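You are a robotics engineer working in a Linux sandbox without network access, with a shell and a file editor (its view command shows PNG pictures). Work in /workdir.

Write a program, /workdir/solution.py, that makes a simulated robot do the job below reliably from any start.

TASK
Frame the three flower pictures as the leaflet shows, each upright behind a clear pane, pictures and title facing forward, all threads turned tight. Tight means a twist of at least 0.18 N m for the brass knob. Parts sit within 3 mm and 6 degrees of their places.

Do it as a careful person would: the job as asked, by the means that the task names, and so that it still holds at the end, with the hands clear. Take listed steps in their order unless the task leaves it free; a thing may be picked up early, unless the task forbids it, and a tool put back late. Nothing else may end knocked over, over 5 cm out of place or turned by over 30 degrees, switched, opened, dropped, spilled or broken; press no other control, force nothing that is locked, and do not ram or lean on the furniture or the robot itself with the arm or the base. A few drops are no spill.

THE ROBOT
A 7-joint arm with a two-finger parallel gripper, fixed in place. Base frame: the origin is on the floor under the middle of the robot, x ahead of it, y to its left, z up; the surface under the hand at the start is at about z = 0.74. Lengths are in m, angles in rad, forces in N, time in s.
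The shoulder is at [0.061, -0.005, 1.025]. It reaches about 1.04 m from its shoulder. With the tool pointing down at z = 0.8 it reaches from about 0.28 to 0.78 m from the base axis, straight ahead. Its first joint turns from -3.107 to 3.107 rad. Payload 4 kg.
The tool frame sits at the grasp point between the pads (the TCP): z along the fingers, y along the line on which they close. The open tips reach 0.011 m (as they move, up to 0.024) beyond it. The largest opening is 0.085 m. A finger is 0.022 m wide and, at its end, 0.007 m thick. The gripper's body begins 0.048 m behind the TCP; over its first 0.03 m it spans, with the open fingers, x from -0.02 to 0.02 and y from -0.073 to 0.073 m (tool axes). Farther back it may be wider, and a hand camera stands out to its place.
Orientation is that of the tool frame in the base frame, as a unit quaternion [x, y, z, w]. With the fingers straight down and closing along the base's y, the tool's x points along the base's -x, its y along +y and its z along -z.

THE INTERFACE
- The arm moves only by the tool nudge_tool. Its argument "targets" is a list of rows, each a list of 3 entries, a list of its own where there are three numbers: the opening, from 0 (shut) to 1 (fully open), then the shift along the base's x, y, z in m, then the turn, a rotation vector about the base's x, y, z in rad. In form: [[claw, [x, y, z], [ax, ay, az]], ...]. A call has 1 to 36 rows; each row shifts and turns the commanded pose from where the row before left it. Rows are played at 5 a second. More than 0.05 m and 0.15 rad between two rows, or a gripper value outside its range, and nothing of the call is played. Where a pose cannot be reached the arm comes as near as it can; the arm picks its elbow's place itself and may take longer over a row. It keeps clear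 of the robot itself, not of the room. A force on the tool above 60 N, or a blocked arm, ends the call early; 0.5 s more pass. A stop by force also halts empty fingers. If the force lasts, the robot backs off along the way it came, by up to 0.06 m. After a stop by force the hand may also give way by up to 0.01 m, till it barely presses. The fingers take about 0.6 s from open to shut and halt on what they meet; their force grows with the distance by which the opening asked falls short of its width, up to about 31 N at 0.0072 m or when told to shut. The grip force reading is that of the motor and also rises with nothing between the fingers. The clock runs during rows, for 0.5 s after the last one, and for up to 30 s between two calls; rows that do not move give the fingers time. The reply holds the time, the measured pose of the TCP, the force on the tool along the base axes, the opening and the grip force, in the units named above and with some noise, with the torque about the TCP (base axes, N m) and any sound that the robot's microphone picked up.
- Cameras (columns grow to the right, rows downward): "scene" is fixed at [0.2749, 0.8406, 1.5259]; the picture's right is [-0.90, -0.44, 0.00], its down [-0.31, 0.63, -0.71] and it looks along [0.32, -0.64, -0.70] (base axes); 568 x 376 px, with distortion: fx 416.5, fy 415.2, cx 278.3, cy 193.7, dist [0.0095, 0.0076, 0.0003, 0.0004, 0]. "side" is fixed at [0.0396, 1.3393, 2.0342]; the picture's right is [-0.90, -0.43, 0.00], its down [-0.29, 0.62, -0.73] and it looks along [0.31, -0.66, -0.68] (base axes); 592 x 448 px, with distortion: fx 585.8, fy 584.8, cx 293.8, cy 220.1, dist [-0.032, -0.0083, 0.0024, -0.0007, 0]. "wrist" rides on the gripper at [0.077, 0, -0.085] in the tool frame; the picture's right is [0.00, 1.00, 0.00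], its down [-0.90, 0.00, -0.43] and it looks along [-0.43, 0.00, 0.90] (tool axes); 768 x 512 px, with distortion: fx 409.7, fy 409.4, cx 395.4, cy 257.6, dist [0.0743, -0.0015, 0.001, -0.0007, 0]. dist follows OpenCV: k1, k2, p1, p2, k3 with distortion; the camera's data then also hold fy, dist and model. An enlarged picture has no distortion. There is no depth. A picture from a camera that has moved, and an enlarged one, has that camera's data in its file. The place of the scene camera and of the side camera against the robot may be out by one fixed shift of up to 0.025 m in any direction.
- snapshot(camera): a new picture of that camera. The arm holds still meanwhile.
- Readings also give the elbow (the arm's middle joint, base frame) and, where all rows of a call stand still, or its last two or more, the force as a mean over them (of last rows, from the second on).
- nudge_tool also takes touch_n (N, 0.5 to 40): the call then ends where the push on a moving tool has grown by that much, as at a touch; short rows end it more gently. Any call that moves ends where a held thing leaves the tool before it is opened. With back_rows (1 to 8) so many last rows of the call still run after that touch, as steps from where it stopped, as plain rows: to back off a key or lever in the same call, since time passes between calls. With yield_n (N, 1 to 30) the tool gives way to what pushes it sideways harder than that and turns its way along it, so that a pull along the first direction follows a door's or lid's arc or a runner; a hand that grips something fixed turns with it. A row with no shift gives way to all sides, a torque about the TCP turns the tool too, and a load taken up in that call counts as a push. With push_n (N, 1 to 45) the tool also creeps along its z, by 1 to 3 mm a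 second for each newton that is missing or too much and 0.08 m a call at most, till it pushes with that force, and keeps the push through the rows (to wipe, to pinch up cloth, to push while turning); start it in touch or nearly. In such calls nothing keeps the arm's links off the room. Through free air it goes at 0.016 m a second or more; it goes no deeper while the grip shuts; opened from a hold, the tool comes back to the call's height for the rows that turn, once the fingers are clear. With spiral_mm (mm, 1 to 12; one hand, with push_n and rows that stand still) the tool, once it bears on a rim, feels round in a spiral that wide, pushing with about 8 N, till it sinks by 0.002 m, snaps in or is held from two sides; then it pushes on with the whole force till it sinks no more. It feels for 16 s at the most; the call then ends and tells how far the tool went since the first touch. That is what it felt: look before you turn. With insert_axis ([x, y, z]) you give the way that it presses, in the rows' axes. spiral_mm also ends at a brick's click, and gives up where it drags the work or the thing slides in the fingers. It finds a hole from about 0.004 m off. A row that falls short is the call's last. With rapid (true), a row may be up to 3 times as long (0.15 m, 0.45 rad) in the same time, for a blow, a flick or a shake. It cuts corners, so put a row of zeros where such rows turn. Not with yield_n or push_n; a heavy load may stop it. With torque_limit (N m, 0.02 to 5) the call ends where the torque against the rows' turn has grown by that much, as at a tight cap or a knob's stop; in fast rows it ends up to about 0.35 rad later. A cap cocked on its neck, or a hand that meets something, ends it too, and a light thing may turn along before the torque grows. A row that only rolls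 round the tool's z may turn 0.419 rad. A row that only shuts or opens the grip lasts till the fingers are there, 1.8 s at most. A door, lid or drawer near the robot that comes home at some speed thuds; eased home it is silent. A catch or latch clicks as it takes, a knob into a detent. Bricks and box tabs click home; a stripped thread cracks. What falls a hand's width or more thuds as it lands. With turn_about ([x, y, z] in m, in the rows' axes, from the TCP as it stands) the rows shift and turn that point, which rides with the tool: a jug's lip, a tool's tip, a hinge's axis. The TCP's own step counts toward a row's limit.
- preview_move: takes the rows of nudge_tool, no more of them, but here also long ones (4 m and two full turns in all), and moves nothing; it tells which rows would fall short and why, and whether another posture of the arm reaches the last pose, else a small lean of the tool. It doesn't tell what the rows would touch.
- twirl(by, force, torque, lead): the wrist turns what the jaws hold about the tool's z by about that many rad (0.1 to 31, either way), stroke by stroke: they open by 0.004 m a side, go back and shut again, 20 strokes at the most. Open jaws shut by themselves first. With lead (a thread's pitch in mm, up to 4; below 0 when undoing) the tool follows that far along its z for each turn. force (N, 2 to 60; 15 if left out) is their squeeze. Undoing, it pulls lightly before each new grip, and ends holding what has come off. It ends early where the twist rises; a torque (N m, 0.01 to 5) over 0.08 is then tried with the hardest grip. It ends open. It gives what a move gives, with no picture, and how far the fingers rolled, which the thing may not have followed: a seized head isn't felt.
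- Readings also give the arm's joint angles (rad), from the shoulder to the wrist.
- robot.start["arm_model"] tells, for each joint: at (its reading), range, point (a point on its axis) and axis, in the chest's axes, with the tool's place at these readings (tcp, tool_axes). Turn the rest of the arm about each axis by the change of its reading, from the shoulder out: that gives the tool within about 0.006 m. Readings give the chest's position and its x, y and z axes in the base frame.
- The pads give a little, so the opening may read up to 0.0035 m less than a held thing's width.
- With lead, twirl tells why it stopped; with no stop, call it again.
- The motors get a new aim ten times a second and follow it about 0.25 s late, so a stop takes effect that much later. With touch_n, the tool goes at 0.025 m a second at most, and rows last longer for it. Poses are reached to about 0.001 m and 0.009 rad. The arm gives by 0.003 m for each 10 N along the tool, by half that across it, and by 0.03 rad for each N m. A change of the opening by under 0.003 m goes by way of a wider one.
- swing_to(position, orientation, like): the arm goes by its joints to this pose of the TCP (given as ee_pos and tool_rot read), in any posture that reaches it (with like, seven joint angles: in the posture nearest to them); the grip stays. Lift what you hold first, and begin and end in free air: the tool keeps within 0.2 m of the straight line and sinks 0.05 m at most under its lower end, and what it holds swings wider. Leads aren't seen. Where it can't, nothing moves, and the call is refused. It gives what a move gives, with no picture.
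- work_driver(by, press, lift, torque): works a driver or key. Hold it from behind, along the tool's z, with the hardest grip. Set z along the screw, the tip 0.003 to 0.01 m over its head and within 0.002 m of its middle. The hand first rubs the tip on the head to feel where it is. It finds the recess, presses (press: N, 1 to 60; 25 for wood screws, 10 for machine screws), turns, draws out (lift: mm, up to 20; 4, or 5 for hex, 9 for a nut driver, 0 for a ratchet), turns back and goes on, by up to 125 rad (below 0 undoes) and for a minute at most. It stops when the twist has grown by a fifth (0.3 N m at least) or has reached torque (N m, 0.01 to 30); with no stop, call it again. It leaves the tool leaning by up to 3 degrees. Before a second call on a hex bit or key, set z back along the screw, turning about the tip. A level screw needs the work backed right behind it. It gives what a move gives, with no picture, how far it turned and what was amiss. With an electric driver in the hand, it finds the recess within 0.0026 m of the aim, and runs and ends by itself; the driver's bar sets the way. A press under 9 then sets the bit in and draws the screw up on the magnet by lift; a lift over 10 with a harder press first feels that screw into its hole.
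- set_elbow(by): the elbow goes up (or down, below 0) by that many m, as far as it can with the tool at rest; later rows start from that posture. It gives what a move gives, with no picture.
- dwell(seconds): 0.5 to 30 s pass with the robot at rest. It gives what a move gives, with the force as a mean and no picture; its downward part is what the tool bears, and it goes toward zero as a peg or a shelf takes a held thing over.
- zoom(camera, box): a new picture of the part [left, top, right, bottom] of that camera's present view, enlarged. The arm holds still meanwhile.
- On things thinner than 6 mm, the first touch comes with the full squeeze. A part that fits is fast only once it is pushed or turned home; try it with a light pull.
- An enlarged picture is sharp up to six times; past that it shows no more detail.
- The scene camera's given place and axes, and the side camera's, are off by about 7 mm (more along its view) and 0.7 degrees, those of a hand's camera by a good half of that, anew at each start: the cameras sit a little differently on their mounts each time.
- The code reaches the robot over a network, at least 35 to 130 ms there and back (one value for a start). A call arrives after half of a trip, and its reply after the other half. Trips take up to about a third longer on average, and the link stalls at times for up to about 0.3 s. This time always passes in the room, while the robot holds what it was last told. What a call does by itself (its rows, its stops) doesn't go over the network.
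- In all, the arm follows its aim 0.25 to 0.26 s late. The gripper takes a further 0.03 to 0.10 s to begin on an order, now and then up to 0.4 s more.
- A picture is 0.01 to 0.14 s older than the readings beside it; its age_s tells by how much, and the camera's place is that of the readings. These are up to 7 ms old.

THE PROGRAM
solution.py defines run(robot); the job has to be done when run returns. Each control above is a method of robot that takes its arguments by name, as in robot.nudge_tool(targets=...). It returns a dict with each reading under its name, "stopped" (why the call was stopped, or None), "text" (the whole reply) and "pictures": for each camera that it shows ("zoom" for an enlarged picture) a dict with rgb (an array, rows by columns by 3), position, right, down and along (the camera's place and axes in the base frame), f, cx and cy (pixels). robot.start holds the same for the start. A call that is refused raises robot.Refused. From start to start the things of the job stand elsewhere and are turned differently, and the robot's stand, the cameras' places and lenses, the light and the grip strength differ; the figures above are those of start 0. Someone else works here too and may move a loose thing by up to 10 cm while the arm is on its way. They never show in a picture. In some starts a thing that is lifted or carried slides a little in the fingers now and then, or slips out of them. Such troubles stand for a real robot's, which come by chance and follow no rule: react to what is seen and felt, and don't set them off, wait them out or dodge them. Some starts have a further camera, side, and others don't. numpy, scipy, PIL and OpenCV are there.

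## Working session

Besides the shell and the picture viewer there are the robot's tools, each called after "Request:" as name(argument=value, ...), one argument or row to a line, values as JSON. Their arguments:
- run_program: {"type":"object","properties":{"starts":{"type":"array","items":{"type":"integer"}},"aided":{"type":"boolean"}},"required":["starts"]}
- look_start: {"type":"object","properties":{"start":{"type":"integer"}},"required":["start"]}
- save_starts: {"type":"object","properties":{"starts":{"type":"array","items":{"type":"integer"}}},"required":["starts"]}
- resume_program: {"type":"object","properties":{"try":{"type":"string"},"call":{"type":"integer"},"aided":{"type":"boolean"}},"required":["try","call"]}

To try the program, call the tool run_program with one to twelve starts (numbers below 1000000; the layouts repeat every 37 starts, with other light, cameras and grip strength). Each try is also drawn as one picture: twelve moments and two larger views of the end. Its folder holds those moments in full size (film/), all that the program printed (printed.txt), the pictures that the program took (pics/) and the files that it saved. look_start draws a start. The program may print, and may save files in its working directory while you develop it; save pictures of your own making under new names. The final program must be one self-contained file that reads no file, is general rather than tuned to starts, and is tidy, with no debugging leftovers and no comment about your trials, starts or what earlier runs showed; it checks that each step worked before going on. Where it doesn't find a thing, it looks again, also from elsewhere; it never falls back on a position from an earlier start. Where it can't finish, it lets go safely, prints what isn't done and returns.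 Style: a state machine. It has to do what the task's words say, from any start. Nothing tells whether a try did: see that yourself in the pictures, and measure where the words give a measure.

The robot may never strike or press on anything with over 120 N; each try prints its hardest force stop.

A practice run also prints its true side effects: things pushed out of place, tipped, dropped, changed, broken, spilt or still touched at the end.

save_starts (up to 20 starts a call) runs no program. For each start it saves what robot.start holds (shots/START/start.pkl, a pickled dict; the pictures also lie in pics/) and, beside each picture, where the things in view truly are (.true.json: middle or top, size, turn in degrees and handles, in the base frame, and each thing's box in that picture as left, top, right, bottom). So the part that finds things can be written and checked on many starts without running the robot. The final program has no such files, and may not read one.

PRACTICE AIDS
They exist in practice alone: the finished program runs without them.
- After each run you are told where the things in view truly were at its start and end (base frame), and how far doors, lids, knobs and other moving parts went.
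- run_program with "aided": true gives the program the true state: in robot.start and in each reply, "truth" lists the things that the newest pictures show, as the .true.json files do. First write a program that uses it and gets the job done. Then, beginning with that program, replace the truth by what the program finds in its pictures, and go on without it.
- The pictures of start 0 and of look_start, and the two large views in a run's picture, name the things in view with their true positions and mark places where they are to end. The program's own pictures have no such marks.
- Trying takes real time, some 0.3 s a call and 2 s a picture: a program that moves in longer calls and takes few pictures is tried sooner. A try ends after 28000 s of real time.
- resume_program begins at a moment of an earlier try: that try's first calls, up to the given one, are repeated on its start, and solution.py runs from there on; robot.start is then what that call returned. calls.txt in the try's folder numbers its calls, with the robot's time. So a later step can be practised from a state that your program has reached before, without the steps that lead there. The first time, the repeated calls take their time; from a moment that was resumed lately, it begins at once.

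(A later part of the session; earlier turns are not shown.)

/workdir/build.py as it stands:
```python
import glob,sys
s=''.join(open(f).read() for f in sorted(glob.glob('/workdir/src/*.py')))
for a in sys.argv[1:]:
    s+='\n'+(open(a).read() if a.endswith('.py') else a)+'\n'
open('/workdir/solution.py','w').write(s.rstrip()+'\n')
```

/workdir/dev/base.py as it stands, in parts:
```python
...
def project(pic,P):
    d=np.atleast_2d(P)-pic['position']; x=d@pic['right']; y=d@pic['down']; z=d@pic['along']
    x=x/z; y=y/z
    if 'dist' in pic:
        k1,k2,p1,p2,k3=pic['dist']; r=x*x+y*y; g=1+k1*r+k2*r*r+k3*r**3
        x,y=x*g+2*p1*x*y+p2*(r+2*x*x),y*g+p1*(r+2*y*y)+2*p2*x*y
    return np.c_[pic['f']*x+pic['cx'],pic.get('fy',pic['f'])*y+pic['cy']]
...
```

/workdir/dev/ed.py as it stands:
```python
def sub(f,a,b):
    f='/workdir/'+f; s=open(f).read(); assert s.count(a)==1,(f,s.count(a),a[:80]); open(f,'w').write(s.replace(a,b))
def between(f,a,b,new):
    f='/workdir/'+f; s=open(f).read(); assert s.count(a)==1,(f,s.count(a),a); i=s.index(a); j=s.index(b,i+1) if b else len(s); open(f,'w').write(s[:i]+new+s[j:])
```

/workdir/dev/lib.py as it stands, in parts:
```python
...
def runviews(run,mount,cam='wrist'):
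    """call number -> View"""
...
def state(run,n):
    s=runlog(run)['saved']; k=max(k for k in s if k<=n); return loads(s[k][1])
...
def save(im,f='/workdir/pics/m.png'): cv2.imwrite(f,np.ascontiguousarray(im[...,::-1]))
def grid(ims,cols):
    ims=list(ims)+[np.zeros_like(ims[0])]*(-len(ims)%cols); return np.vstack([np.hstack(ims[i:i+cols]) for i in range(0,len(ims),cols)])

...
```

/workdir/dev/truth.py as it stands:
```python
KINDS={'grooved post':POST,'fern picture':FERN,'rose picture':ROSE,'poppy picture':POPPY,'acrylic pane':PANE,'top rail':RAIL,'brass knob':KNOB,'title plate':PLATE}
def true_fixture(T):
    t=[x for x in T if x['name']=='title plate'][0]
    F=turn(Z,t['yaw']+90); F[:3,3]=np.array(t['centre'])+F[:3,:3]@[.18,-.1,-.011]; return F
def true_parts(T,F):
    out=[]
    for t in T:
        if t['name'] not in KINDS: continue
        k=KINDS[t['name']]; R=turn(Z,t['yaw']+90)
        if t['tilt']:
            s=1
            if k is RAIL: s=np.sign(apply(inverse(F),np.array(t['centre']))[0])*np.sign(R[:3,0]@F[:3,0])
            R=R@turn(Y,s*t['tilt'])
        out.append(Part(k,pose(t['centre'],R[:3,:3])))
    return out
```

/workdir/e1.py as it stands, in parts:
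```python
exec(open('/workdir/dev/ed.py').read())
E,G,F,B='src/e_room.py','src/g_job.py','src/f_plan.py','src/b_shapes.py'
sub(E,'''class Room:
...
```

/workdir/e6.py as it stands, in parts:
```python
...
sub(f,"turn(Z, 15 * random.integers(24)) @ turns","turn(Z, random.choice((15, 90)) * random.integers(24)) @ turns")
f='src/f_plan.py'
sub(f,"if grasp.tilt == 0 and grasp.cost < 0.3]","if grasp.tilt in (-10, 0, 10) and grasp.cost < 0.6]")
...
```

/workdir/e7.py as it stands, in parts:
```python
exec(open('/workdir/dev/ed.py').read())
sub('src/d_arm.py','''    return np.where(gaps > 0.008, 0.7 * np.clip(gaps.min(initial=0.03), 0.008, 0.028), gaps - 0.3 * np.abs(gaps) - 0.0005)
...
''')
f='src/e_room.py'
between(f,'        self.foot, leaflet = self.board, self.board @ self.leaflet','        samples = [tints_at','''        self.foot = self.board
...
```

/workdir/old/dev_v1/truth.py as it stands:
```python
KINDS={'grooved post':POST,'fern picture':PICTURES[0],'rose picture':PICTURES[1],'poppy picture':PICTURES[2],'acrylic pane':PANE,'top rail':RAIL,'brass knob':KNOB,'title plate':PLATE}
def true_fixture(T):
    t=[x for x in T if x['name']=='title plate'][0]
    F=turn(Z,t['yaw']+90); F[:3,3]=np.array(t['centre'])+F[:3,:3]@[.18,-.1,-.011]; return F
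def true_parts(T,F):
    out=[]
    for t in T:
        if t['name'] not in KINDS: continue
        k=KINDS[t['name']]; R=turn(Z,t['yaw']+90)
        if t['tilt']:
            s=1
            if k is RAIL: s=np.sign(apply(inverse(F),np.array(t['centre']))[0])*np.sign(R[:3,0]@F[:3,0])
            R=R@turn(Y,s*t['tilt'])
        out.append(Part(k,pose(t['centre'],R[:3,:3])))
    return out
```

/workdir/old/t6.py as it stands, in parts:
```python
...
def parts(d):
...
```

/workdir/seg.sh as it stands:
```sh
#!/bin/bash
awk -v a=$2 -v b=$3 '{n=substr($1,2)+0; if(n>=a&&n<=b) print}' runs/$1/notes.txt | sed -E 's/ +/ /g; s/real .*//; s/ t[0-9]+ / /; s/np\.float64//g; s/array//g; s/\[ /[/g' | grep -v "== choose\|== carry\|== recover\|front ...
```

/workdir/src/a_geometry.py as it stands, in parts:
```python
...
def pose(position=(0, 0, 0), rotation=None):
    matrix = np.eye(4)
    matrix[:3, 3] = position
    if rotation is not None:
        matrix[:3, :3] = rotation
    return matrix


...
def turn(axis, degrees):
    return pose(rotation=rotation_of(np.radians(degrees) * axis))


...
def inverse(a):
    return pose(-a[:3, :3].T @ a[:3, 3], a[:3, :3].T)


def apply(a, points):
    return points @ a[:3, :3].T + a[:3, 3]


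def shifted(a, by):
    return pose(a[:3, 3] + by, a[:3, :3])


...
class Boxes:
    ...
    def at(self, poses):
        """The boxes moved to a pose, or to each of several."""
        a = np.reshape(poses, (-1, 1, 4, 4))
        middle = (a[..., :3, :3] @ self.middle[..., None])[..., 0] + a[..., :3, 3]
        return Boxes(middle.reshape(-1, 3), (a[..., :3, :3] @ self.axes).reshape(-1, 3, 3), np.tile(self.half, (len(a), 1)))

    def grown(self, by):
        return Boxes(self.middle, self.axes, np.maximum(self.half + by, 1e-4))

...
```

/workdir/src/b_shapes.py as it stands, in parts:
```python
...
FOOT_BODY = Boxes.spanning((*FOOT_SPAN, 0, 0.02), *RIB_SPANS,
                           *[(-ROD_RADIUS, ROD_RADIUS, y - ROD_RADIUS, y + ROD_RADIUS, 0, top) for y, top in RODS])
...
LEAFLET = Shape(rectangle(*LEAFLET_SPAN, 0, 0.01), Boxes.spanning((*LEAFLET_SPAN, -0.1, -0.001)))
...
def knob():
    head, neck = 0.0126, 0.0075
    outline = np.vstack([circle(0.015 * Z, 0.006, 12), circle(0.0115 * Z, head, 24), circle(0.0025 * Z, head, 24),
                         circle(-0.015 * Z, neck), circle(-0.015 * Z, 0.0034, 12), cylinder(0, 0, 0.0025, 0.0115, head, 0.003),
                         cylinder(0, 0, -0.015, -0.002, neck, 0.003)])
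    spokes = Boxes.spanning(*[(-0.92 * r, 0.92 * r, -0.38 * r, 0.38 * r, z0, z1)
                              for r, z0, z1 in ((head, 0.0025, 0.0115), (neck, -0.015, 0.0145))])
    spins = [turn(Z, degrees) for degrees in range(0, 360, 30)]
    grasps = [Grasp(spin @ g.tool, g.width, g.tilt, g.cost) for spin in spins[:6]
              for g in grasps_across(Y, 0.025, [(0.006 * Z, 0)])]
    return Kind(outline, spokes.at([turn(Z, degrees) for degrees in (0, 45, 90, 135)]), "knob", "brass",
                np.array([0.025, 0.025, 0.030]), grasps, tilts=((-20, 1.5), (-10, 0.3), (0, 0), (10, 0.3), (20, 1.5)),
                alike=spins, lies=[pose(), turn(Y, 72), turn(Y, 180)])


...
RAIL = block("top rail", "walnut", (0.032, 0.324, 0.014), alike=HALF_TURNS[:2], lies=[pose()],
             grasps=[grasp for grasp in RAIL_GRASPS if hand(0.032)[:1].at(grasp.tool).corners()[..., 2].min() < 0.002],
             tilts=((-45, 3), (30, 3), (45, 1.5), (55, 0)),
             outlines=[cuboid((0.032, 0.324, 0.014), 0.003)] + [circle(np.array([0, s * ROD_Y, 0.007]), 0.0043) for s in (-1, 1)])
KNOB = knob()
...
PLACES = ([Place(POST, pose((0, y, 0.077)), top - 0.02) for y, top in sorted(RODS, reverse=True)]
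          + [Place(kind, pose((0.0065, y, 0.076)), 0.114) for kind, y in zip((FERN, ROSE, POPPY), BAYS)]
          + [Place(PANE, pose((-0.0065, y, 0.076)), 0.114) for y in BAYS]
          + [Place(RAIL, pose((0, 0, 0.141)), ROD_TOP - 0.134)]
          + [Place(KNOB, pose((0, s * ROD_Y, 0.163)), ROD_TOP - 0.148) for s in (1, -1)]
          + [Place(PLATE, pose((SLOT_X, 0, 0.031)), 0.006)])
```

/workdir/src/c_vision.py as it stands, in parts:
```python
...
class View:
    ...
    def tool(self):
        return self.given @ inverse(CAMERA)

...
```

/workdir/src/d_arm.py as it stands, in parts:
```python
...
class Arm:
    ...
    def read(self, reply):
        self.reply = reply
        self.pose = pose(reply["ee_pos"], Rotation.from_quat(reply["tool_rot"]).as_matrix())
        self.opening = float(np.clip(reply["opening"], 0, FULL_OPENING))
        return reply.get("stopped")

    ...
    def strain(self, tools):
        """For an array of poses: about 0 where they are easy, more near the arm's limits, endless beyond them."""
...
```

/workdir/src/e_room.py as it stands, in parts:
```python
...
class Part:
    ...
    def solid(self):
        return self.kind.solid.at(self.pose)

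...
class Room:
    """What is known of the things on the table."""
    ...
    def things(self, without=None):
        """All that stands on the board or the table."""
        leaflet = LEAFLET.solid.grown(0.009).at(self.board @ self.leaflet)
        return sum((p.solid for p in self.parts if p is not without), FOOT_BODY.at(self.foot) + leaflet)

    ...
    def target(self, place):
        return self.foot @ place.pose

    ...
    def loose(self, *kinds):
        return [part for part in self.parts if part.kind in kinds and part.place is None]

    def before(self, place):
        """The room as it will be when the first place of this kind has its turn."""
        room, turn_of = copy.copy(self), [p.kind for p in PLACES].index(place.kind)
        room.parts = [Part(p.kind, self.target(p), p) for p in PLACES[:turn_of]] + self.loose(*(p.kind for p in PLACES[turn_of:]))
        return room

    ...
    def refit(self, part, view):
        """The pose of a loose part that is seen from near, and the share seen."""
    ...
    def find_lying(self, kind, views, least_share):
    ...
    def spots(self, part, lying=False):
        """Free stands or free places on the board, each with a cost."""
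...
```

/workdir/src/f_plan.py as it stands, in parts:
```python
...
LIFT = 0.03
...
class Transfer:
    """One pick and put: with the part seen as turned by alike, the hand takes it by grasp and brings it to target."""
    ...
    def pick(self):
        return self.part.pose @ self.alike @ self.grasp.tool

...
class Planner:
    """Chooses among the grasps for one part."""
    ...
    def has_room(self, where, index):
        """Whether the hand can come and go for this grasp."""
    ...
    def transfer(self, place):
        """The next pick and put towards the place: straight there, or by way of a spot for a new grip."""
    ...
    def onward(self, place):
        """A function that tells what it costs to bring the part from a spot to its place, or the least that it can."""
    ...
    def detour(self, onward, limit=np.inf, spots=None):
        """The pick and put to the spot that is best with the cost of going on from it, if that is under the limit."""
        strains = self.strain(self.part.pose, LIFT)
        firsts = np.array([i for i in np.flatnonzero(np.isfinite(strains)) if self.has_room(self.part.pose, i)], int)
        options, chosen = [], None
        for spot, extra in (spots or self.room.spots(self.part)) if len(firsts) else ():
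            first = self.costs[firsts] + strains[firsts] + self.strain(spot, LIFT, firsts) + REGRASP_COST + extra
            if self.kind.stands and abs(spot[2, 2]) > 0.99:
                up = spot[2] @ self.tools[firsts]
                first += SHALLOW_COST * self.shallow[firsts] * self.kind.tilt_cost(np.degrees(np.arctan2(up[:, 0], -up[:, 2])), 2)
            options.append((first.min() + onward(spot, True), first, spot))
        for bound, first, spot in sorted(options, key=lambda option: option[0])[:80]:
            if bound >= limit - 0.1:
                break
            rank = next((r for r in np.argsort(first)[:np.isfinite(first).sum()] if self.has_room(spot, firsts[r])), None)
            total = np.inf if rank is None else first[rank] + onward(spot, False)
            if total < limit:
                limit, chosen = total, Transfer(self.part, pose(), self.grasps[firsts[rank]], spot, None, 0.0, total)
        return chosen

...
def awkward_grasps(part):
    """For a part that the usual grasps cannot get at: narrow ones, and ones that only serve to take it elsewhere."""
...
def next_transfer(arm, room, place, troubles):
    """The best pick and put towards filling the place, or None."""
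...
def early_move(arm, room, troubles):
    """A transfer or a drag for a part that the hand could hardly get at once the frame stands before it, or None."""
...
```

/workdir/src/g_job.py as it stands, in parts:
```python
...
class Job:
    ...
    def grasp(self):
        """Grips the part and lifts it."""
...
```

```bash
cd /workdir && cat > t93.py <<'E'
exec(open('dev/lib.py').read())
QUIET=1
def things(m):
    def f(self,without=None):
        return sum((p.solid for p in self.parts if p is not without), FOOT_BODY.at(self.foot) + LEAFLET.solid.grown(m).at(self.board @ self.leaflet))
    return f
for m in (.009,.005):
  Room.things=things(m)
  for n in (36,60,74):
    S=state('028_start53',n); r=S['room']; r.drags=[]; t0=time.time(); mv=early_move(S['arm'],r,[]); print(m,n,type(mv).__name__,mv.shift if isinstance(mv,Drag) else mv and (mv.cost,mv.pick[:3,2],mv.grasp.tool[:3,3],apply(inverse(r.board),mv.target[:3,3])),f'{time.time()-t0:.0f}s')
    if n==36:
        p=r.loose(RAIL)[0]; P=Planner(S['arm'],r,p,(),awkward_grasps(p)); st=P.strain(p.pose,LIFT)
        firsts=[i for i in np.flatnonzero(np.isfinite(st)) if P.has_room(p.pose,i)]; sp=r.spots(p)
        print(len(firsts),len(sp),[sum(P.has_room(s,i) for i in firsts) for s,_ in sp][:20],[int(np.isfinite(P.strain(s,LIFT,firsts)).sum()) for s,_ in sp][:20])
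        print([(P.grasps[i].tool[:3,3].round(3).tolist(),P.grasps[i].tool[:3,2].round(2).tolist()) for i in firsts[:8]])
E
python t93.py
```

```text
0.009 36 Drag [ 0.019 -0.006 -0.   ] 2s
22 12 [0, 0, 0, 0, 0, 0, 0, 0, 0, 0, 0, 0] [22, 0, 22, 0, 22, 22, 0, 22, 22, 22, 22, 22]
[([-0.007, -0.073, 0.021], [0.27, 0.34, -0.9]), ([-0.007, -0.073, 0.021], [0.27, 0.34, -0.9]), ([-0.007, -0.077, 0.021], [0.25, 0.5, -0.83]), ([-0.007, -0.077, 0.021], [0.25, 0.5, -0.83]), ([-0.007, -0.044, 0.021], [0.25, 0.5, -0.83]), ([-0.007, -0.044, 0.021], [0.25, 0.5, -0.83]), ([-0.007, -0.012, 0.021], [0.25, 0.5, -0.83]), ([-0.006, -0.08, 0.021], [0.22, 0.64, -0.73])]
0.009 60 Drag [-0.045 -0.    -0.   ] 3s
0.009 74 Drag [-0.045 -0.    -0.   ] 4s
0.005 36 Drag [ 0.019 -0.006 -0.   ] 2s
39 12 [0, 0, 0, 0, 0, 0, 0, 0, 0, 0, 0, 0] [39, 4, 39, 0, 39, 39, 0, 39, 39, 39, 39, 39]
[([-0.007, -0.073, 0.021], [0.27, 0.34, -0.9]), ([-0.007, -0.073, 0.021], [0.27, 0.34, -0.9]), ([-0.007, -0.077, 0.021], [0.25, 0.5, -0.83]), ([-0.007, -0.077, 0.021], [0.25, 0.5, -0.83]), ([-0.007, -0.044, 0.021], [0.25, 0.5, -0.83]), ([-0.007, -0.044, 0.021], [0.25, 0.5, -0.83]), ([-0.007, -0.012, 0.021], [0.25, 0.5, -0.83]), ([-0.007, -0.012, 0.021], [0.25, 0.5, -0.83])]
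0.005 60 Drag [ 0.009 -0.013 -0.   ] 4s
0.005 74 Drag [ 0.012 -0.004 -0.   ] 4s
```

```bash
cd /workdir && cat > e8.py <<'E'
exec(open('/workdir/dev/ed.py').read())
sub('src/e_room.py','LEAFLET.solid.grown(0.009)','LEAFLET.solid.grown(0.005)')
sub('src/f_plan.py','''            rank = next((r for r in np.argsort(first)[:np.isfinite(first).sum()] if self.has_room(spot, firsts[r])), None)
            total = np.inf if rank is None else first[rank] + onward(spot, False)
            if total < limit:
                limit, chosen = total, Transfer(self.part, pose(), self.grasps[firsts[rank]], spot, None, 0.0, total)
''','''            choices = itertools.product((0.0, 0.003, 0.006) if self.kind is RAIL else (0.0,), np.argsort(first)[:np.isfinite(first).sum()])
            fall, rank = next(((fall, rank) for fall, rank in choices if self.has_room(shifted(spot, fall * Z), firsts[rank])), (0, None))
            total = np.inf if rank is None else first[rank] + 200 * fall + onward(spot, False)
            if total < limit:
                limit, chosen = total, Transfer(self.part, pose(), self.grasps[firsts[rank]], spot, None, fall, total)
''')
E
python e8.py; sed -i 's/for m in (.009,.005)/for m in (.005,)/' t93.py; python t93.py | cut -c1-250
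```

```text
0.005 36 Transfer (np.float64(10.732780482853887), array([-0.166,  0.648, -0.743]), array([-0.006, -0.048,  0.021]), array([-0.132,  0.038,  0.007])) 1s
39 12 [0, 0, 0, 0, 0, 0, 0, 0, 0, 0, 0, 0] [39, 4, 39, 0, 39, 39, 0, 39, 39, 39, 39, 39]
[([-0.007, -0.073, 0.021], [0.27, 0.34, -0.9]), ([-0.007, -0.073, 0.021], [0.27, 0.34, -0.9]), ([-0.007, -0.077, 0.021], [0.25, 0.5, -0.83]), ([-0.007, -0.077, 0.021], [0.25, 0.5, -0.83]), ([-0.007, -0.044, 0.021], [0.25, 0.5, -0.83]), ([-0.007, -0.0
0.005 60 Drag [ 0.009 -0.013 -0.   ] 4s
0.005 74 Drag [ 0.012 -0.004 -0.   ] 4s
```

```bash
cd /workdir && cp -r src old/src_029 && python build.py dev/truth.py dev/harness.py LIMIT=400 dev/run2.py
```

```text
(no output)
```

Request:
run_program(
  starts=[53,69,65,52],
  aided=true,
)

```text
start 53: the program ran to its end; ended at 405 s after 221 calls; force stops 0; side effects: none; picture: runs/030_start53/film.png
truly, at the start (base frame, m): grooved post middle [0.412, 0.07, 0.766], turned -90.0 degrees; grooved post middle [0.412, 0.015, 0.766], turned -90.0 degrees; grooved post middle [0.412, -0.04, 0.766], turned -90.0 degrees; grooved post middle [0.412, -0.095, 0.766], turned -90.0 degrees; fern picture middle [0.495, 0.615, 0.808], turned -90.0 degrees; acrylic pane middle [0.525, -0.015, 0.808], turned -90.0 degrees; rose picture middle [0.385, 0.545, 0.808], turned -90.0 degrees; acrylic pane middle [0.58, -0.015, 0.808], turned -90.0 degrees; poppy picture middle [0.605, 0.535, 0.808], turned -90.0 degrees; acrylic pane middle [0.635, -0.015, 0.808], turned -90.0 degrees; top rail middle [0.685, 0.301, 0.755], turned -89.0 degrees; title plate middle [0.385, 0.375, 0.763], turned -90.0 degrees; brass knob middle [0.481, 0.32, 0.767],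 turned -158.0 degrees; brass knob middle [0.39, 0.301, 0.767], turned 32.0 degrees; framing board middle [0.505, 0.275, 0.753], turned -90.0 degrees; frame foot middle [0.557, 0.275, 0.831], turned -90.0 degrees
truly, at the end (base frame, m): grooved post middle [0.565, 0.419, 0.829], turned -90.0 degrees; grooved post middle [0.565, 0.227, 0.829], turned -90.0 degrees; grooved post middle [0.434, 0.562, 0.823], turned -90.0 degrees; grooved post middle [0.565, 0.323, 0.829], turned -90.0 degrees; fern picture middle [0.495, 0.615, 0.808], turned -90.0 degrees; acrylic pane middle [0.525, -0.015, 0.808], turned -90.0 degrees; rose picture middle [0.385, 0.545, 0.808], turned -90.0 degrees; acrylic pane middle [0.58, -0.015, 0.808], turned -90.0 degrees; poppy picture middle [0.605, 0.535, 0.808], turned -90.0 degrees; acrylic pane middle [0.635, -0.015, 0.808], turned -90.0 degrees; top rail middle [0.435, 0.432, 0.759], turned -90.0 degrees; title plate middle [0.385, 0.375, 0.763], turned -90.0 degrees; brass knob middle [0.481, 0.32, 0.767], turned -158.0 degrees; brass knob middle [0.39, 0.301, 0.767], turned 32.0 degrees; frame foot middle [0.557, 0.275, 0.831], turned -90.0 degrees; framing board middle [0.505, 0.275, 0.753], turned -90.0 degrees

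start 69: the program ran to its end; ended at 407 s after 179 calls; force stops 0; side effects: tf post3 is still touched; picture: runs/030_start69/film.png
truly, at the start (base frame, m): grooved post middle [0.512, -0.03, 0.766], turned -90.0 degrees; grooved post middle [0.512, -0.085, 0.766], turned -90.0 degrees; grooved post middle [0.512, -0.14, 0.766], turned -90.0 degrees; grooved post middle [0.512, -0.195, 0.766], turned -90.0 degrees; fern picture middle [0.595, 0.515, 0.808], turned -90.0 degrees; acrylic pane middle [0.625, -0.115, 0.808], turned -90.0 degrees; rose picture middle [0.485, 0.445, 0.808], turned -90.0 degrees; acrylic pane middle [0.68, -0.115, 0.808], turned -90.0 degrees; poppy picture middle [0.705, 0.435, 0.808], turned -90.0 degrees; acrylic pane middle [0.735, -0.115, 0.808], turned -90.0 degrees; top rail middle [0.56, 0.175, 0.759], turned -90.0 degrees; title plate middle [0.485, 0.275, 0.763], turned -90.0 degrees; brass knob middle [0.415, -0.157, 0.755], turned -6.0 degrees; brass knob middle [0.412, -0.273, 0.755], turned 154.0 degrees; framing board middle [0.605, 0.175, 0.753], turned -90.0 degrees; frame foot middle [0.657, 0.175, 0.831], turned -90.0 degrees
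truly, at the end (base frame, m): grooved post middle [0.665, 0.32, 0.829], turned -90.0 degrees; grooved post middle [0.512, -0.085, 0.766], turned -90.0 degrees; grooved post middle [0.512, -0.14, 0.766], turned -90.0 degrees; grooved post middle [0.512, -0.193, 0.795], turned -90.0 degrees; fern picture middle [0.595, 0.515, 0.808], turned -90.0 degrees; acrylic pane middle [0.625, -0.115, 0.808], turned -90.0 degrees; rose picture middle [0.485, 0.445, 0.808], turned -90.0 degrees; acrylic pane middle [0.68, -0.115, 0.808], turned -90.0 degrees; poppy picture middle [0.705, 0.435, 0.808], turned -90.0 degrees; acrylic pane middle [0.735, -0.115, 0.808], turned -90.0 degrees; top rail middle [0.56, 0.175, 0.759], turned -90.0 degrees; title plate middle [0.485, 0.275, 0.763], turned -90.0 degrees; brass knob middle [0.415, -0.157, 0.755], turned -6.0 degrees; brass knob middle [0.483, 0.089, 0.765], turned -180.0 degrees; framing board middle [0.605, 0.175, 0.753], turned -90.0 degrees; frame foot middle [0.657, 0.175, 0.831], turned -90.0 degrees

start 65: the program ran to its end; ended at 401 s after 206 calls; force stops 0; side effects: tf post2 is still touched; picture: runs/030_start65/film.png
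truly, at the start (base frame, m): grooved post middle [0.412, 0.02, 0.766], turned -90.0 degrees; grooved post middle [0.412, -0.035, 0.766], turned -90.0 degrees; grooved post middle [0.412, -0.09, 0.766], turned -90.0 degrees; grooved post middle [0.412, -0.145, 0.766], turned -90.0 degrees; fern picture middle [0.495, 0.565, 0.808], turned -90.0 degrees; acrylic pane middle [0.525, -0.065, 0.808], turned -90.0 degrees; rose picture middle [0.385, 0.495, 0.808], turned -90.0 degrees; acrylic pane middle [0.58, -0.065, 0.808], turned -90.0 degrees; poppy picture middle [0.605, 0.485, 0.808], turned -90.0 degrees; acrylic pane middle [0.635, -0.065, 0.808], turned -90.0 degrees; top rail middle [0.46, 0.225, 0.759], turned -90.0 degrees; title plate middle [0.385, 0.325, 0.763], turned -90.0 degrees; brass knob middle [0.417, 0.42, 0.767], turned 108.0 degrees; brass knob middle [0.719, 0.05, 0.755], turned -146.0 degrees; frame foot middle [0.557, 0.225, 0.831], turned -90.0 degrees; framing board middle [0.505, 0.225, 0.753], turned -90.0 degrees
truly, at the end (base frame, m): grooved post middle [0.564, 0.273, 0.829], turned -90.0 degrees; grooved post middle [0.564, 0.178, 0.829], turned 90.0 degrees; grooved post middle [0.564, 0.082, 0.968], turned -90.0 degrees; grooved post middle [0.564, 0.369, 0.829], turned -90.0 degrees; fern picture middle [0.495, 0.565, 0.808], turned -90.0 degrees; acrylic pane middle [0.525, -0.065, 0.808], turned -90.0 degrees; rose picture middle [0.385, 0.495, 0.808], turned -90.0 degrees; acrylic pane middle [0.58, -0.065, 0.808], turned -90.0 degrees; poppy picture middle [0.605, 0.485, 0.808], turned -90.0 degrees; acrylic pane middle [0.635, -0.065, 0.808], turned -90.0 degrees; top rail middle [0.46, 0.225, 0.759], turned -90.0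 degrees; title plate middle [0.385, 0.325, 0.763], turned -90.0 degrees; brass knob middle [0.417, 0.42, 0.767], turned 108.0 degrees; brass knob middle [0.719, 0.05, 0.755], turned -146.0 degrees; frame foot middle [0.557, 0.225, 0.831], turned -90.0 degrees; framing board middle [0.505, 0.225, 0.753], turned -90.0 degrees

start 52: the program ran to its end; ended at 402 s after 200 calls; force stops 0; side effects: none; picture: runs/030_start52/film.png
truly, at the start (base frame, m): grooved post middle [0.512, 0.02, 0.766], turned -90.0 degrees; grooved post middle [0.512, -0.035, 0.766], turned -90.0 degrees; grooved post middle [0.512, -0.09, 0.766], turned -90.0 degrees; grooved post middle [0.512, -0.145, 0.766], turned -90.0 degrees; fern picture middle [0.595, 0.565, 0.808], turned -90.0 degrees; acrylic pane middle [0.625, -0.065, 0.808], turned -90.0 degrees; rose picture middle [0.485, 0.495, 0.808], turned -90.0 degrees; acrylic pane middle [0.68, -0.065, 0.808], turned -90.0 degrees; poppy picture middle [0.705, 0.485, 0.808], turned -90.0 degrees; acrylic pane middle [0.735, -0.065, 0.808], turned -90.0 degrees; top rail middle [0.428, 0.27, 0.757], turned -85.0 degrees; title plate middle [0.485, 0.325, 0.763], turned -90.0 degrees; brass knob middle [0.748, 0.036, 0.767], turned 112.0 degrees; brass knob middle [0.468, 0.067, 0.767], turned 140.0 degrees; framing board middle [0.605, 0.225, 0.753], turned -90.0 degrees; frame foot middle [0.657, 0.225, 0.831], turned -90.0 degrees
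truly, at the end (base frame, m): grooved post middle [0.665, 0.273, 0.829], turned -90.0 degrees; grooved post middle [0.665, 0.177, 0.829], turned -90.0 degrees; grooved post middle [0.569, -0.216, 0.759], turned 90.0 degrees; grooved post middle [0.664, 0.369, 0.829], turned -90.0 degrees; fern picture middle [0.595, 0.565, 0.808], turned -90.0 degrees; acrylic pane middle [0.625, -0.065, 0.808], turned -90.0 degrees; rose picture middle [0.485, 0.495, 0.808], turned -90.0 degrees; acrylic pane middle [0.68, -0.065, 0.808], turned -90.0 degrees; poppy picture middle [0.705, 0.485, 0.808], turned -90.0 degrees; acrylic pane middle [0.735, -0.065, 0.808], turned -90.0 degrees; top rail middle [0.428, 0.27, 0.757], turned -85.0 degrees; title plate middle [0.485, 0.325, 0.763], turned -90.0 degrees; brass knob middle [0.748, 0.036, 0.767], turned 112.0 degrees; brass knob middle [0.468, 0.067, 0.767], turned 140.0 degrees; framing board middle [0.605, 0.225, 0.753], turned -90.0 degrees; frame foot middle [0.657, 0.225, 0.831], turned -90.0 degrees
```

```bash
cd /workdir && for s in 53 65 52; do echo == $s; grep -E "leaflet|ERR|SETBACK| plan |low swing|aloft|REFUSED|not found" runs/030_start$s/notes.txt | cut -c1-160; done; echo == 69; ./seg.sh 030_start69 0 180 150 | grep -v "standing\|fronts\|over \|lower\|held" | head -90
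```

```text
== 53
#17 t35 leaflet False 0.926 [-6.8 2.0 -0.2 | -0 -1 -2] [ 0.177  0.068 -0.005]
#28 t57 not found: post
#34 t74 plan top rail [0.121 0.026 0.002] to [-0.132  0.157  0.007] tilt inf cost 12.100 fall 0.006 0.006
#55 t107 plan post [-0.154 -0.369  0.014] to [-0.     0.144  0.077] tilt 75 cost 1.100 fall 0.000 0.016
#67 t130 SETBACK in carry the arm was stopped while it swung round
#69 t133 not found: post
#75 t147 plan post [-0.152 -0.205  0.014] to [-0.     0.144  0.077] tilt 75 cost 1.100 fall 0.000 0.016
#98 t190 plan post [-0.153 -0.369  0.014] to [0.    0.048 0.077] tilt 75 cost 1.100 fall 0.000 0.016
#122 t232 plan post [-0.153 -0.26   0.014] to [-0.163  0.379  0.057] tilt 80 cost 1.700 fall 0.000 0.016
#127 t247 SETBACK in approach the post is not where it was
#128 t250 not found: post
#134 t258 plan post [-0.153 -0.26   0.014] to [-0.084 -0.199  0.057] tilt 95 cost 1.738 fall 0.000 0.016
#148 t281 REFUSED swing_to it found no way there; nothing moved
#147 t281 low swing False 9 [ 1.017  1.253  0.     2.013 -1.81  -1.624 -0.121] [ 0.478  0.175  0.188  2.332  0.072  0.199 -0.611]
#156 t295 plan post [-0.084 -0.199  0.057] to [-0.    -0.048  0.077] tilt 5 cost 0.200 fall 0.000 0.016
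#181 t338 plan post [-0.153 -0.314  0.014] to [-0.163  0.379  0.057] tilt 90 cost 1.745 fall 0.000 0.016
#201 t371 plan post [-0.163  0.379  0.057] to [-0.    -0.144  0.077] tilt 15 cost 0.200 fall 0.000 0.016
#213 t392 SETBACK in carry the arm was stopped in row 13: the held thing left the tool; the commanded pose is now the measured one
#214 t392 not found: post, top rail
== 65
#17 t33 leaflet False 1.000 [-2.2 1.1 -0.5 | -1 -1 -13] [ 0.17   0.049 -0.005]
#28 t65 not found: rose picture, pane, top rail
#37 t99 not found: top rail
#43 t113 plan post [-0.153 -0.37   0.014] to [0.    0.144 0.077] tilt 75 cost 1.100 fall 0.000 0.016
#65 t154 low swing True 12 [ 1.1    0.648  0.     1.959  1.849  1.109 -2.61 ] [ 1.089  0.651 -0.014  1.958  1.857  1.119 -2.611]
#76 t170 plan post [-0.153 -0.205  0.014] to [0.    0.048 0.077] tilt 75 cost 1.100 fall 0.000 0.016
#96 t206 low swing True 10 [ 0.968  0.869  0.     2.241 -0.975 -1.292  0.028] [ 0.983  0.866  0.023  2.238 -0.979 -1.272  0.024]
#107 t220 plan post [-0.153 -0.26   0.014] to [-0.184  0.005  0.057] tilt 90 cost 1.700 fall 0.000 0.016
#129 t258 low swing True 12 [-0.293  1.2    0.     2.124 -1.281  1.522 -2.967] [-0.291  1.204  0.007  2.126 -1.283  1.531 -2.96 ]
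#138 t266 plan post [-0.184  0.005  0.057] to [ 0.    -0.048  0.077] tilt 15 cost 0.200 fall 0.000 0.016
#161 t308 plan post [-0.153 -0.316  0.014] to [-0.163  0.379  0.057] tilt 80 cost 1.700 fall 0.000 0.016
#174 t334 SETBACK in carry the arm was stopped in row 8: the held thing left the tool; the commanded pose is now the measured one
#176 t336 not found: post
#184 t361 not found: post
#191 t376 plan post [-0.147  0.301  0.057] to [ 0.    -0.144  0.077] tilt 5 cost 0.200 fall 0.000 0.016
== 52
#17 t31 leaflet False 1.000 [-5.6 -0.5 -0.2 | -1 -0 29] [ 0.196  0.072 -0.005]
#29 t66 not found: post, pane, top rail
#37 t91 not found: pane
#44 t110    ERR fern picture [ 1.2  0.2 -1.7]
#44 t110    ERR poppy picture [ 1.5  1.2 -1.7]
#44 t110    ERR post [ 1.   0.5 -1.7]
#44 t110 plan post [-0.152 -0.371  0.014] to [0.    0.144 0.077] tilt 75 cost 1.100 fall 0.000 0.016
#71 t164 plan post [-0.152 -0.206  0.014] to [0.    0.047 0.077] tilt 75 cost 1.100 fall 0.000 0.016
#98 t215 plan post [-0.152 -0.26   0.014] to [-0.163  0.379  0.057] tilt 95 cost 1.500 fall 0.000 0.016
#119 t247 low swing True 11 [ 1.381  1.433  0.     1.024  1.776  1.523 -2.471] [ 1.4    1.436  0.044  1.019  1.74   1.499 -2.471]
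#128 t256 plan post [-0.163  0.379  0.057] to [ 0.    -0.048  0.077] tilt 55 cost 0.000 fall 0.000 0.016
#140 t276 SETBACK in carry the arm was stopped in row 23: the held thing left the tool; the commanded pose is now the measured one
#141 t276 not found: post
#147 t286 not found: post
#153 t300 not found: post
#160 t316 not found: post
#166 t333 plan post [-0.068 -0.029  0.035] to [ 0.    -0.048  0.077] tilt 55 cost 0.300 fall 0.000 0.016
#187 t375 plan post [-0.153 -0.316  0.014] to [-0.085 -0.379  0.057] tilt 80 cost 1.724 fall 0.000 0.016
#199 t401 SETBACK in carry the arm was stopped in row 33: the held thing left the tool; the commanded pose is now the measured one
== 69
#0 == locate 
#1 locate 0.547 0.643 0.158 [0.214 0.03 -0.005]
#1 == survey 
#17 survey 0.857 [-2.605 2.638 -10.378 1.341 2.742 6.636] [4.906 0.585 -0.046]
#17 leaflet False 0.868 [-0.4 0.0 0.2 | -0 0 26] [0.214 0.03 -0.005]
#27 found top rail 0.850 [-0.106 0. 0.007]
#27 found post 0.930 [-0.153 -0.316 0.014]
#27 weak post 0.450 [-0.152 -0.26 0.014]
#27 found post 0.840 [-0.154 -0.205 0.014]
#27 weak post 0.360 [-0.153 -0.376 0.011]
#27 weak post 0.410 [-0.152 -0.37 0.014]
#27 not found: post, knob
#33 found post 0.850 [-0.153 -0.37 0.014]
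#33 found post 0.840 [-0.153 -0.26 0.014]
#33 found knob 0.860 [-0.25 -0.332 0.003]
#33 weak knob 0.600 [-0.251 -0.444 0. ]
#33 weak knob 0.550 [-0.25 -0.442 -0. ]
#33 weak knob 0.500 [-0.251 -0.442 0.003]
#33 weak knob 0.490 [-0.255 -0.446 0. ]
#33 not found: knob
#39 found knob 0.840 [-0.253 -0.449 0.003]
#39 board err [-0.2 0.5 -0.4 | 0 0 0]
#39 plan knob [-0.253 -0.449 0.003] to [-0.192 -0.087 0.012] tilt inf cost 5.115 fall 0.000 0.024
#42 other? 0.637 0.637 [-0.0 -0.0 0.0 | -0 0 -0]
#42 seen 0.637 [1.5 1.5 0.0 | 0 -0 0]
#48 gripped 0.015 25.800 [0.0 -0.0 -0.6 | 5 2 -6] [1.1, -1.3, 0.1]
#60 not found: knob
#69 weak knob 0.630 [-0.18 -0.09 0.012]
#69 weak knob 0.610 [-0.184 -0.085 0.012]
#69 weak knob 0.510 [-0.181 -0.088 0.012]
#69 weak knob 0.540 [-0.182 -0.089 0.012]
#69 weak knob 0.540 [-0.184 -0.091 0.012]
#69 weak knob 0.510 [-0.181 -0.094 0.015]
#69 weak knob 0.430 [-0.178 -0.091 0.012]
#69 weak knob 0.450 [-0.184 -0.089 0.012]
#69 not found: knob
#76 weak knob 0.600 [-0.181 -0.088 0.012]
#76 weak knob 0.570 [-0.182 -0.088 0.012]
#76 weak knob 0.590 [-0.181 -0.092 0.015]
#76 weak knob 0.550 [-0.182 -0.09 0.012]
#76 weak knob 0.510 [-0.183 -0.088 0.012]
#76 weak knob 0.530 [-0.182 -0.086 0.015]
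#76 weak knob 0.500 [-0.181 -0.089 0.012]
#76 weak knob 0.540 [-0.183 -0.091 0.012]
#76 not found: knob
#82 weak knob 0.590 [-0.182 -0.092 0.015]
#82 weak knob 0.540 [-0.182 -0.087 0.012]
#82 weak knob 0.480 [-0.181 -0.084 0.012]
#82 weak knob 0.460 [-0.181 -0.086 0.012]
#82 weak knob 0.540 [-0.182 -0.087 0.012]
#82 weak knob 0.470 [-0.181 -0.085 0.012]
#82 weak knob 0.530 [-0.179 -0.084 0.012]
#82 not found: knob
#90 weak knob 0.580 [-0.182 -0.092 0.015]
#90 weak knob 0.560 [-0.182 -0.088 0.012]
#90 weak knob 0.560 [-0.182 -0.087 0.012]
#90 weak knob 0.470 [-0.181 -0.084 0.012]
#90 weak knob 0.480 [-0.182 -0.086 0.012]
#90 weak knob 0.500 [-0.179 -0.084 0.012]
#90 weak knob 0.460 [-0.182 -0.086 0.012]
#90 weak knob 0.440 [-0.184 -0.087 0.012]
#90 weak knob 0.490 [-0.183 -0.088 0.012]
#90 not found: knob
#96 weak knob 0.580 [-0.182 -0.092 0.015]
#96 weak knob 0.590 [-0.182 -0.086 0.012]
#96 weak knob 0.530 [-0.182 -0.087 0.012]
#96 weak knob 0.460 [-0.182 -0.085 0.012]
#96 weak knob 0.470 [-0.181 -0.085 0.012]
#96 weak knob 0.450 [-0.181 -0.086 0.012]
#96 weak knob 0.460 [-0.185 -0.087 0.012]
#96 not found: knob
#103 found knob 0.580 [-0.182 -0.092 0.015]
#103 plan knob [-0.182 -0.092 0.015] to [-0.167 -0.087 0.012] tilt inf cost 5.126 fall 0.000 0.024
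#106 other? 0.532 0.532 [0.0 0.0 0.0 | -0 0 0]
#106 seen 0.532 [0.6 -0.4 0.0 | 0 0 0]
#106 SETBACK in approach the knob is not where it was
#107 weak knob 0.560 [-0.181 -0.088 0.012]
#107 weak knob 0.540 [-0.179 -0.088 0.015]
#107 weak knob 0.500 [-0.178 -0.092 0.012]
#107 weak knob 0.580 [-0.181 -0.088 0.012]
#107 weak knob 0.520 [-0.177 -0.089 0.012]
#107 weak knob 0.500 [-0.179 -0.089 0.012]
#107 weak knob 0.390 [-0.182 -0.089 0.015]
#107 weak knob 0.450 [-0.18 -0.088 0.012]
#107 not found: knob
#114 weak knob 0.570 [-0.181 -0.088 0.012]
#114 weak knob 0.590 [-0.181 -0.088 0.012]
#114 weak knob 0.630 [-0.181 -0.092 0.015]
#114 weak knob 0.490 [-0.18 -0.087 0.012]
#114 weak knob 0.440 [-0.178 -0.087 0.012]
```

```bash
cd /workdir && ./seg.sh 030_start69 114 180 150 | grep -v "standing\|fronts\|over \|lower\|held\|weak" | head -30; cat > t94.py <<'E'
exec(open('dev/lib.py').read())
QUIET=1
run='030_start69'; S=state(run,103); r=S['room']; V=runviews(run,S['arm'].mount)
last=None
for n,v in V.items():
    k=[(t['centre'],t['yaw'],t['tilt']) for t in v.truth or [] if 'knob' in t['name'] and t['centre'][1]>0]
    if k and k!=last: print(n,k); last=k
c=apply(r.board,np.array([-.181,-.088,.012])); ims=[]
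for n,v in V.items():
    if 60<n<=106:
        u=v.project(c[None])[0]; d=np.linalg.norm(v.eye-c); h=410*.028/d
        M=np.array([[2*h/240,0,u[0]-h],[0,2*h/240,u[1]-h]]); im=cv2.warpAffine(v.rgb,M,(240,240),flags=cv2.INTER_CUBIC|cv2.WARP_INVERSE_MAP); cv2.putText(im,str(n),(3,15),0,.5,(255,0,0)); ims.append(im)
save(grid(ims,5))
E
python t94.py
```

```text
#114 not found: knob
#121 not found: knob
#127 not found: knob
#133 not found: knob
#140 not found: knob
#146 found knob 0.680 [-0.181 -0.088 0.012]
#146 plan post [-0.154 -0.205 0.014] to [0. 0.144 0.077] tilt 70 cost 0.400 fall 0.000 0.016
#149 other? 0.687 0.687 [0.0 0.0 -0.0 | 0 -0 0]
#149 seen 0.687 [-0.0 0.1 0.0 | 0 0 -0]
#155 gripped 0.022 34.300 [-0.4 -0.5 0.2 | 1 -0 -2] [0.2, -0.6, 0.8]
#168 put 0.929 [0.1 0.3 0.4 | 2 1 4] foot 0.773 [0.1 -0.2 0.0 | -0 -0 -4] 0.001
#168 plan post [-0.153 -0.37 0.014] to [0. 0.048 0.077] tilt 65 cost 0.820 fall 0.000 0.016
#172 seen 0.831 [1.5 0.3 0.0 | -0 -0 -3]
#178 gripped 0.022 34.200 [-0.3 0.9 -0.2 | -5 0 2] [-0.1, -0.5, 0.1]
#179 TIME LIMIT
53 [([0.473, 0.088, 0.784], -180.0, 90)]
55 [([0.465, 0.097, 0.793], -180.0, 90)]
65 [([0.483, 0.089, 0.765], -180.0, 90)]
```

View /workdir/pics/m.png

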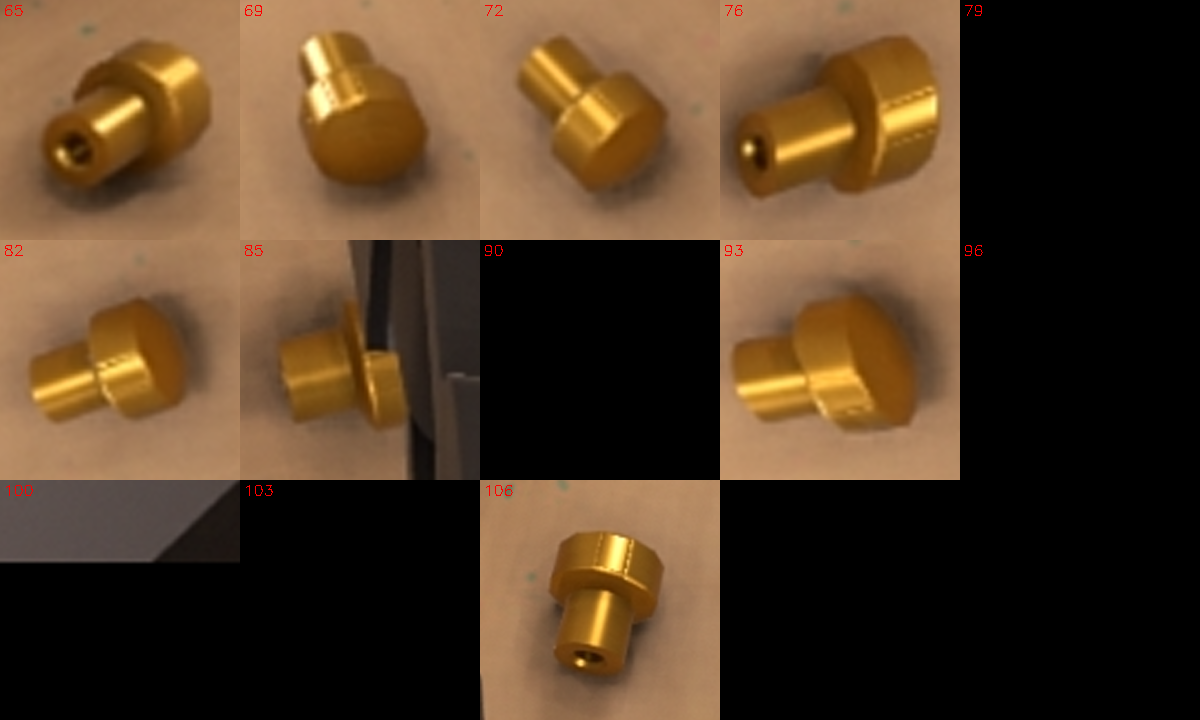

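```bash
cd /workdir && python - <<'E'
exec(open('/workdir/dev/ed.py').read())
sub('src/b_shapes.py','lies=[pose(), turn(Y, 72), turn(Y, 180)]','lies=[turn(Y, degrees) for degrees in (0, 72, 90, 180)]')
E
cat > t95.py <<'E'
exec(open('dev/lib.py').read())
run='030_start69'; S=state(run,69); r=S['room']; V=runviews(run,S['arm'].mount)
for ns in ((65,69),(65,69,72,76),(72,82),(82,93)):
    S=state(run,69); r=S['room']; t0=time.time()
    r.find_lying(KNOB,[V[n] for n in ns],.68); p=r.parts[-1]; print(p.kind.name,p.pose[:3,3],p.pose[:3,2],time.time()-t0)
print(r.refit(p,V[106])[1])
mv=early_move(S['arm'],r,[]); print(mv and (mv.cost,mv.target[:3,3]))
t=next_transfer(S['arm'],r.before(PLACES[11]),PLACES[11],[]); print(t.cost,t.part.pose[:3,3],t.target[:3,3])
t=Planner(S['arm'],r.before(PLACES[11]),p).transfer(PLACES[12]); print(t.cost,t.part.pose[:3,3],t.target[:3,3],t.grasp.tilt)
E
python t95.py
```

```text
 weak knob 0.640 [-0.18  -0.09   0.012]
 weak knob 0.570 [-0.18  -0.088  0.012]
 weak knob 0.560 [-0.184 -0.085  0.012]
 weak knob 0.600 [-0.184 -0.087  0.012]
 weak knob 0.560 [-0.182 -0.089  0.012]
 weak knob 0.590 [-0.18  -0.091  0.012]
 weak knob 0.540 [-0.181 -0.089  0.012]
 weak knob 0.520 [-0.18  -0.089  0.012]
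 weak knob 0.550 [-0.183 -0.09   0.012]
 weak knob 0.480 [-0.184 -0.091  0.012]
 weak knob 0.470 [-0.184 -0.089  0.012]
 weak knob 0.520 [-0.181 -0.094  0.015]
 weak knob 0.450 [-0.18  -0.092  0.012]
 weak knob 0.430 [-0.178 -0.091  0.012]
knob [ 0.415 -0.157  0.755] [ 0. -0.  1.] 0.8401687145233154
 weak knob 0.610 [-0.18  -0.087  0.012]
 weak knob 0.590 [-0.181 -0.092  0.015]
 weak knob 0.590 [-0.181 -0.088  0.012]
 weak knob 0.590 [-0.183 -0.086  0.012]
 weak knob 0.480 [-0.182 -0.087  0.012]
 weak knob 0.550 [-0.182 -0.088  0.012]
 weak knob 0.510 [-0.181 -0.086  0.012]
 weak knob 0.480 [-0.181 -0.089  0.012]
 weak knob 0.530 [-0.184 -0.088  0.012]
 weak knob 0.500 [-0.183 -0.087  0.012]
 weak knob 0.520 [-0.182 -0.086  0.015]
 weak knob 0.480 [-0.184 -0.091  0.012]
 weak knob 0.480 [-0.181 -0.09   0.012]
 weak knob 0.550 [-0.183 -0.091  0.012]
knob [ 0.415 -0.157  0.755] [ 0. -0.  1.] 1.4353899955749512
 found knob 0.790 [-0.182 -0.085  0.012]
knob [0.483 0.09  0.764] [ 0.012 -1.    -0.   ] 0.6279940605163574
 found knob 0.860 [-0.182 -0.085  0.012]
knob [0.483 0.091 0.764] [ 0.01 -1.   -0.  ] 0.6498250961303711
0.7567049386096057
None
0.3 [ 0.415 -0.157  0.755] [0.665 0.319 0.915]
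1.698342114169224 [0.483 0.091 0.764] [0.471 0.116 0.767] 75
```

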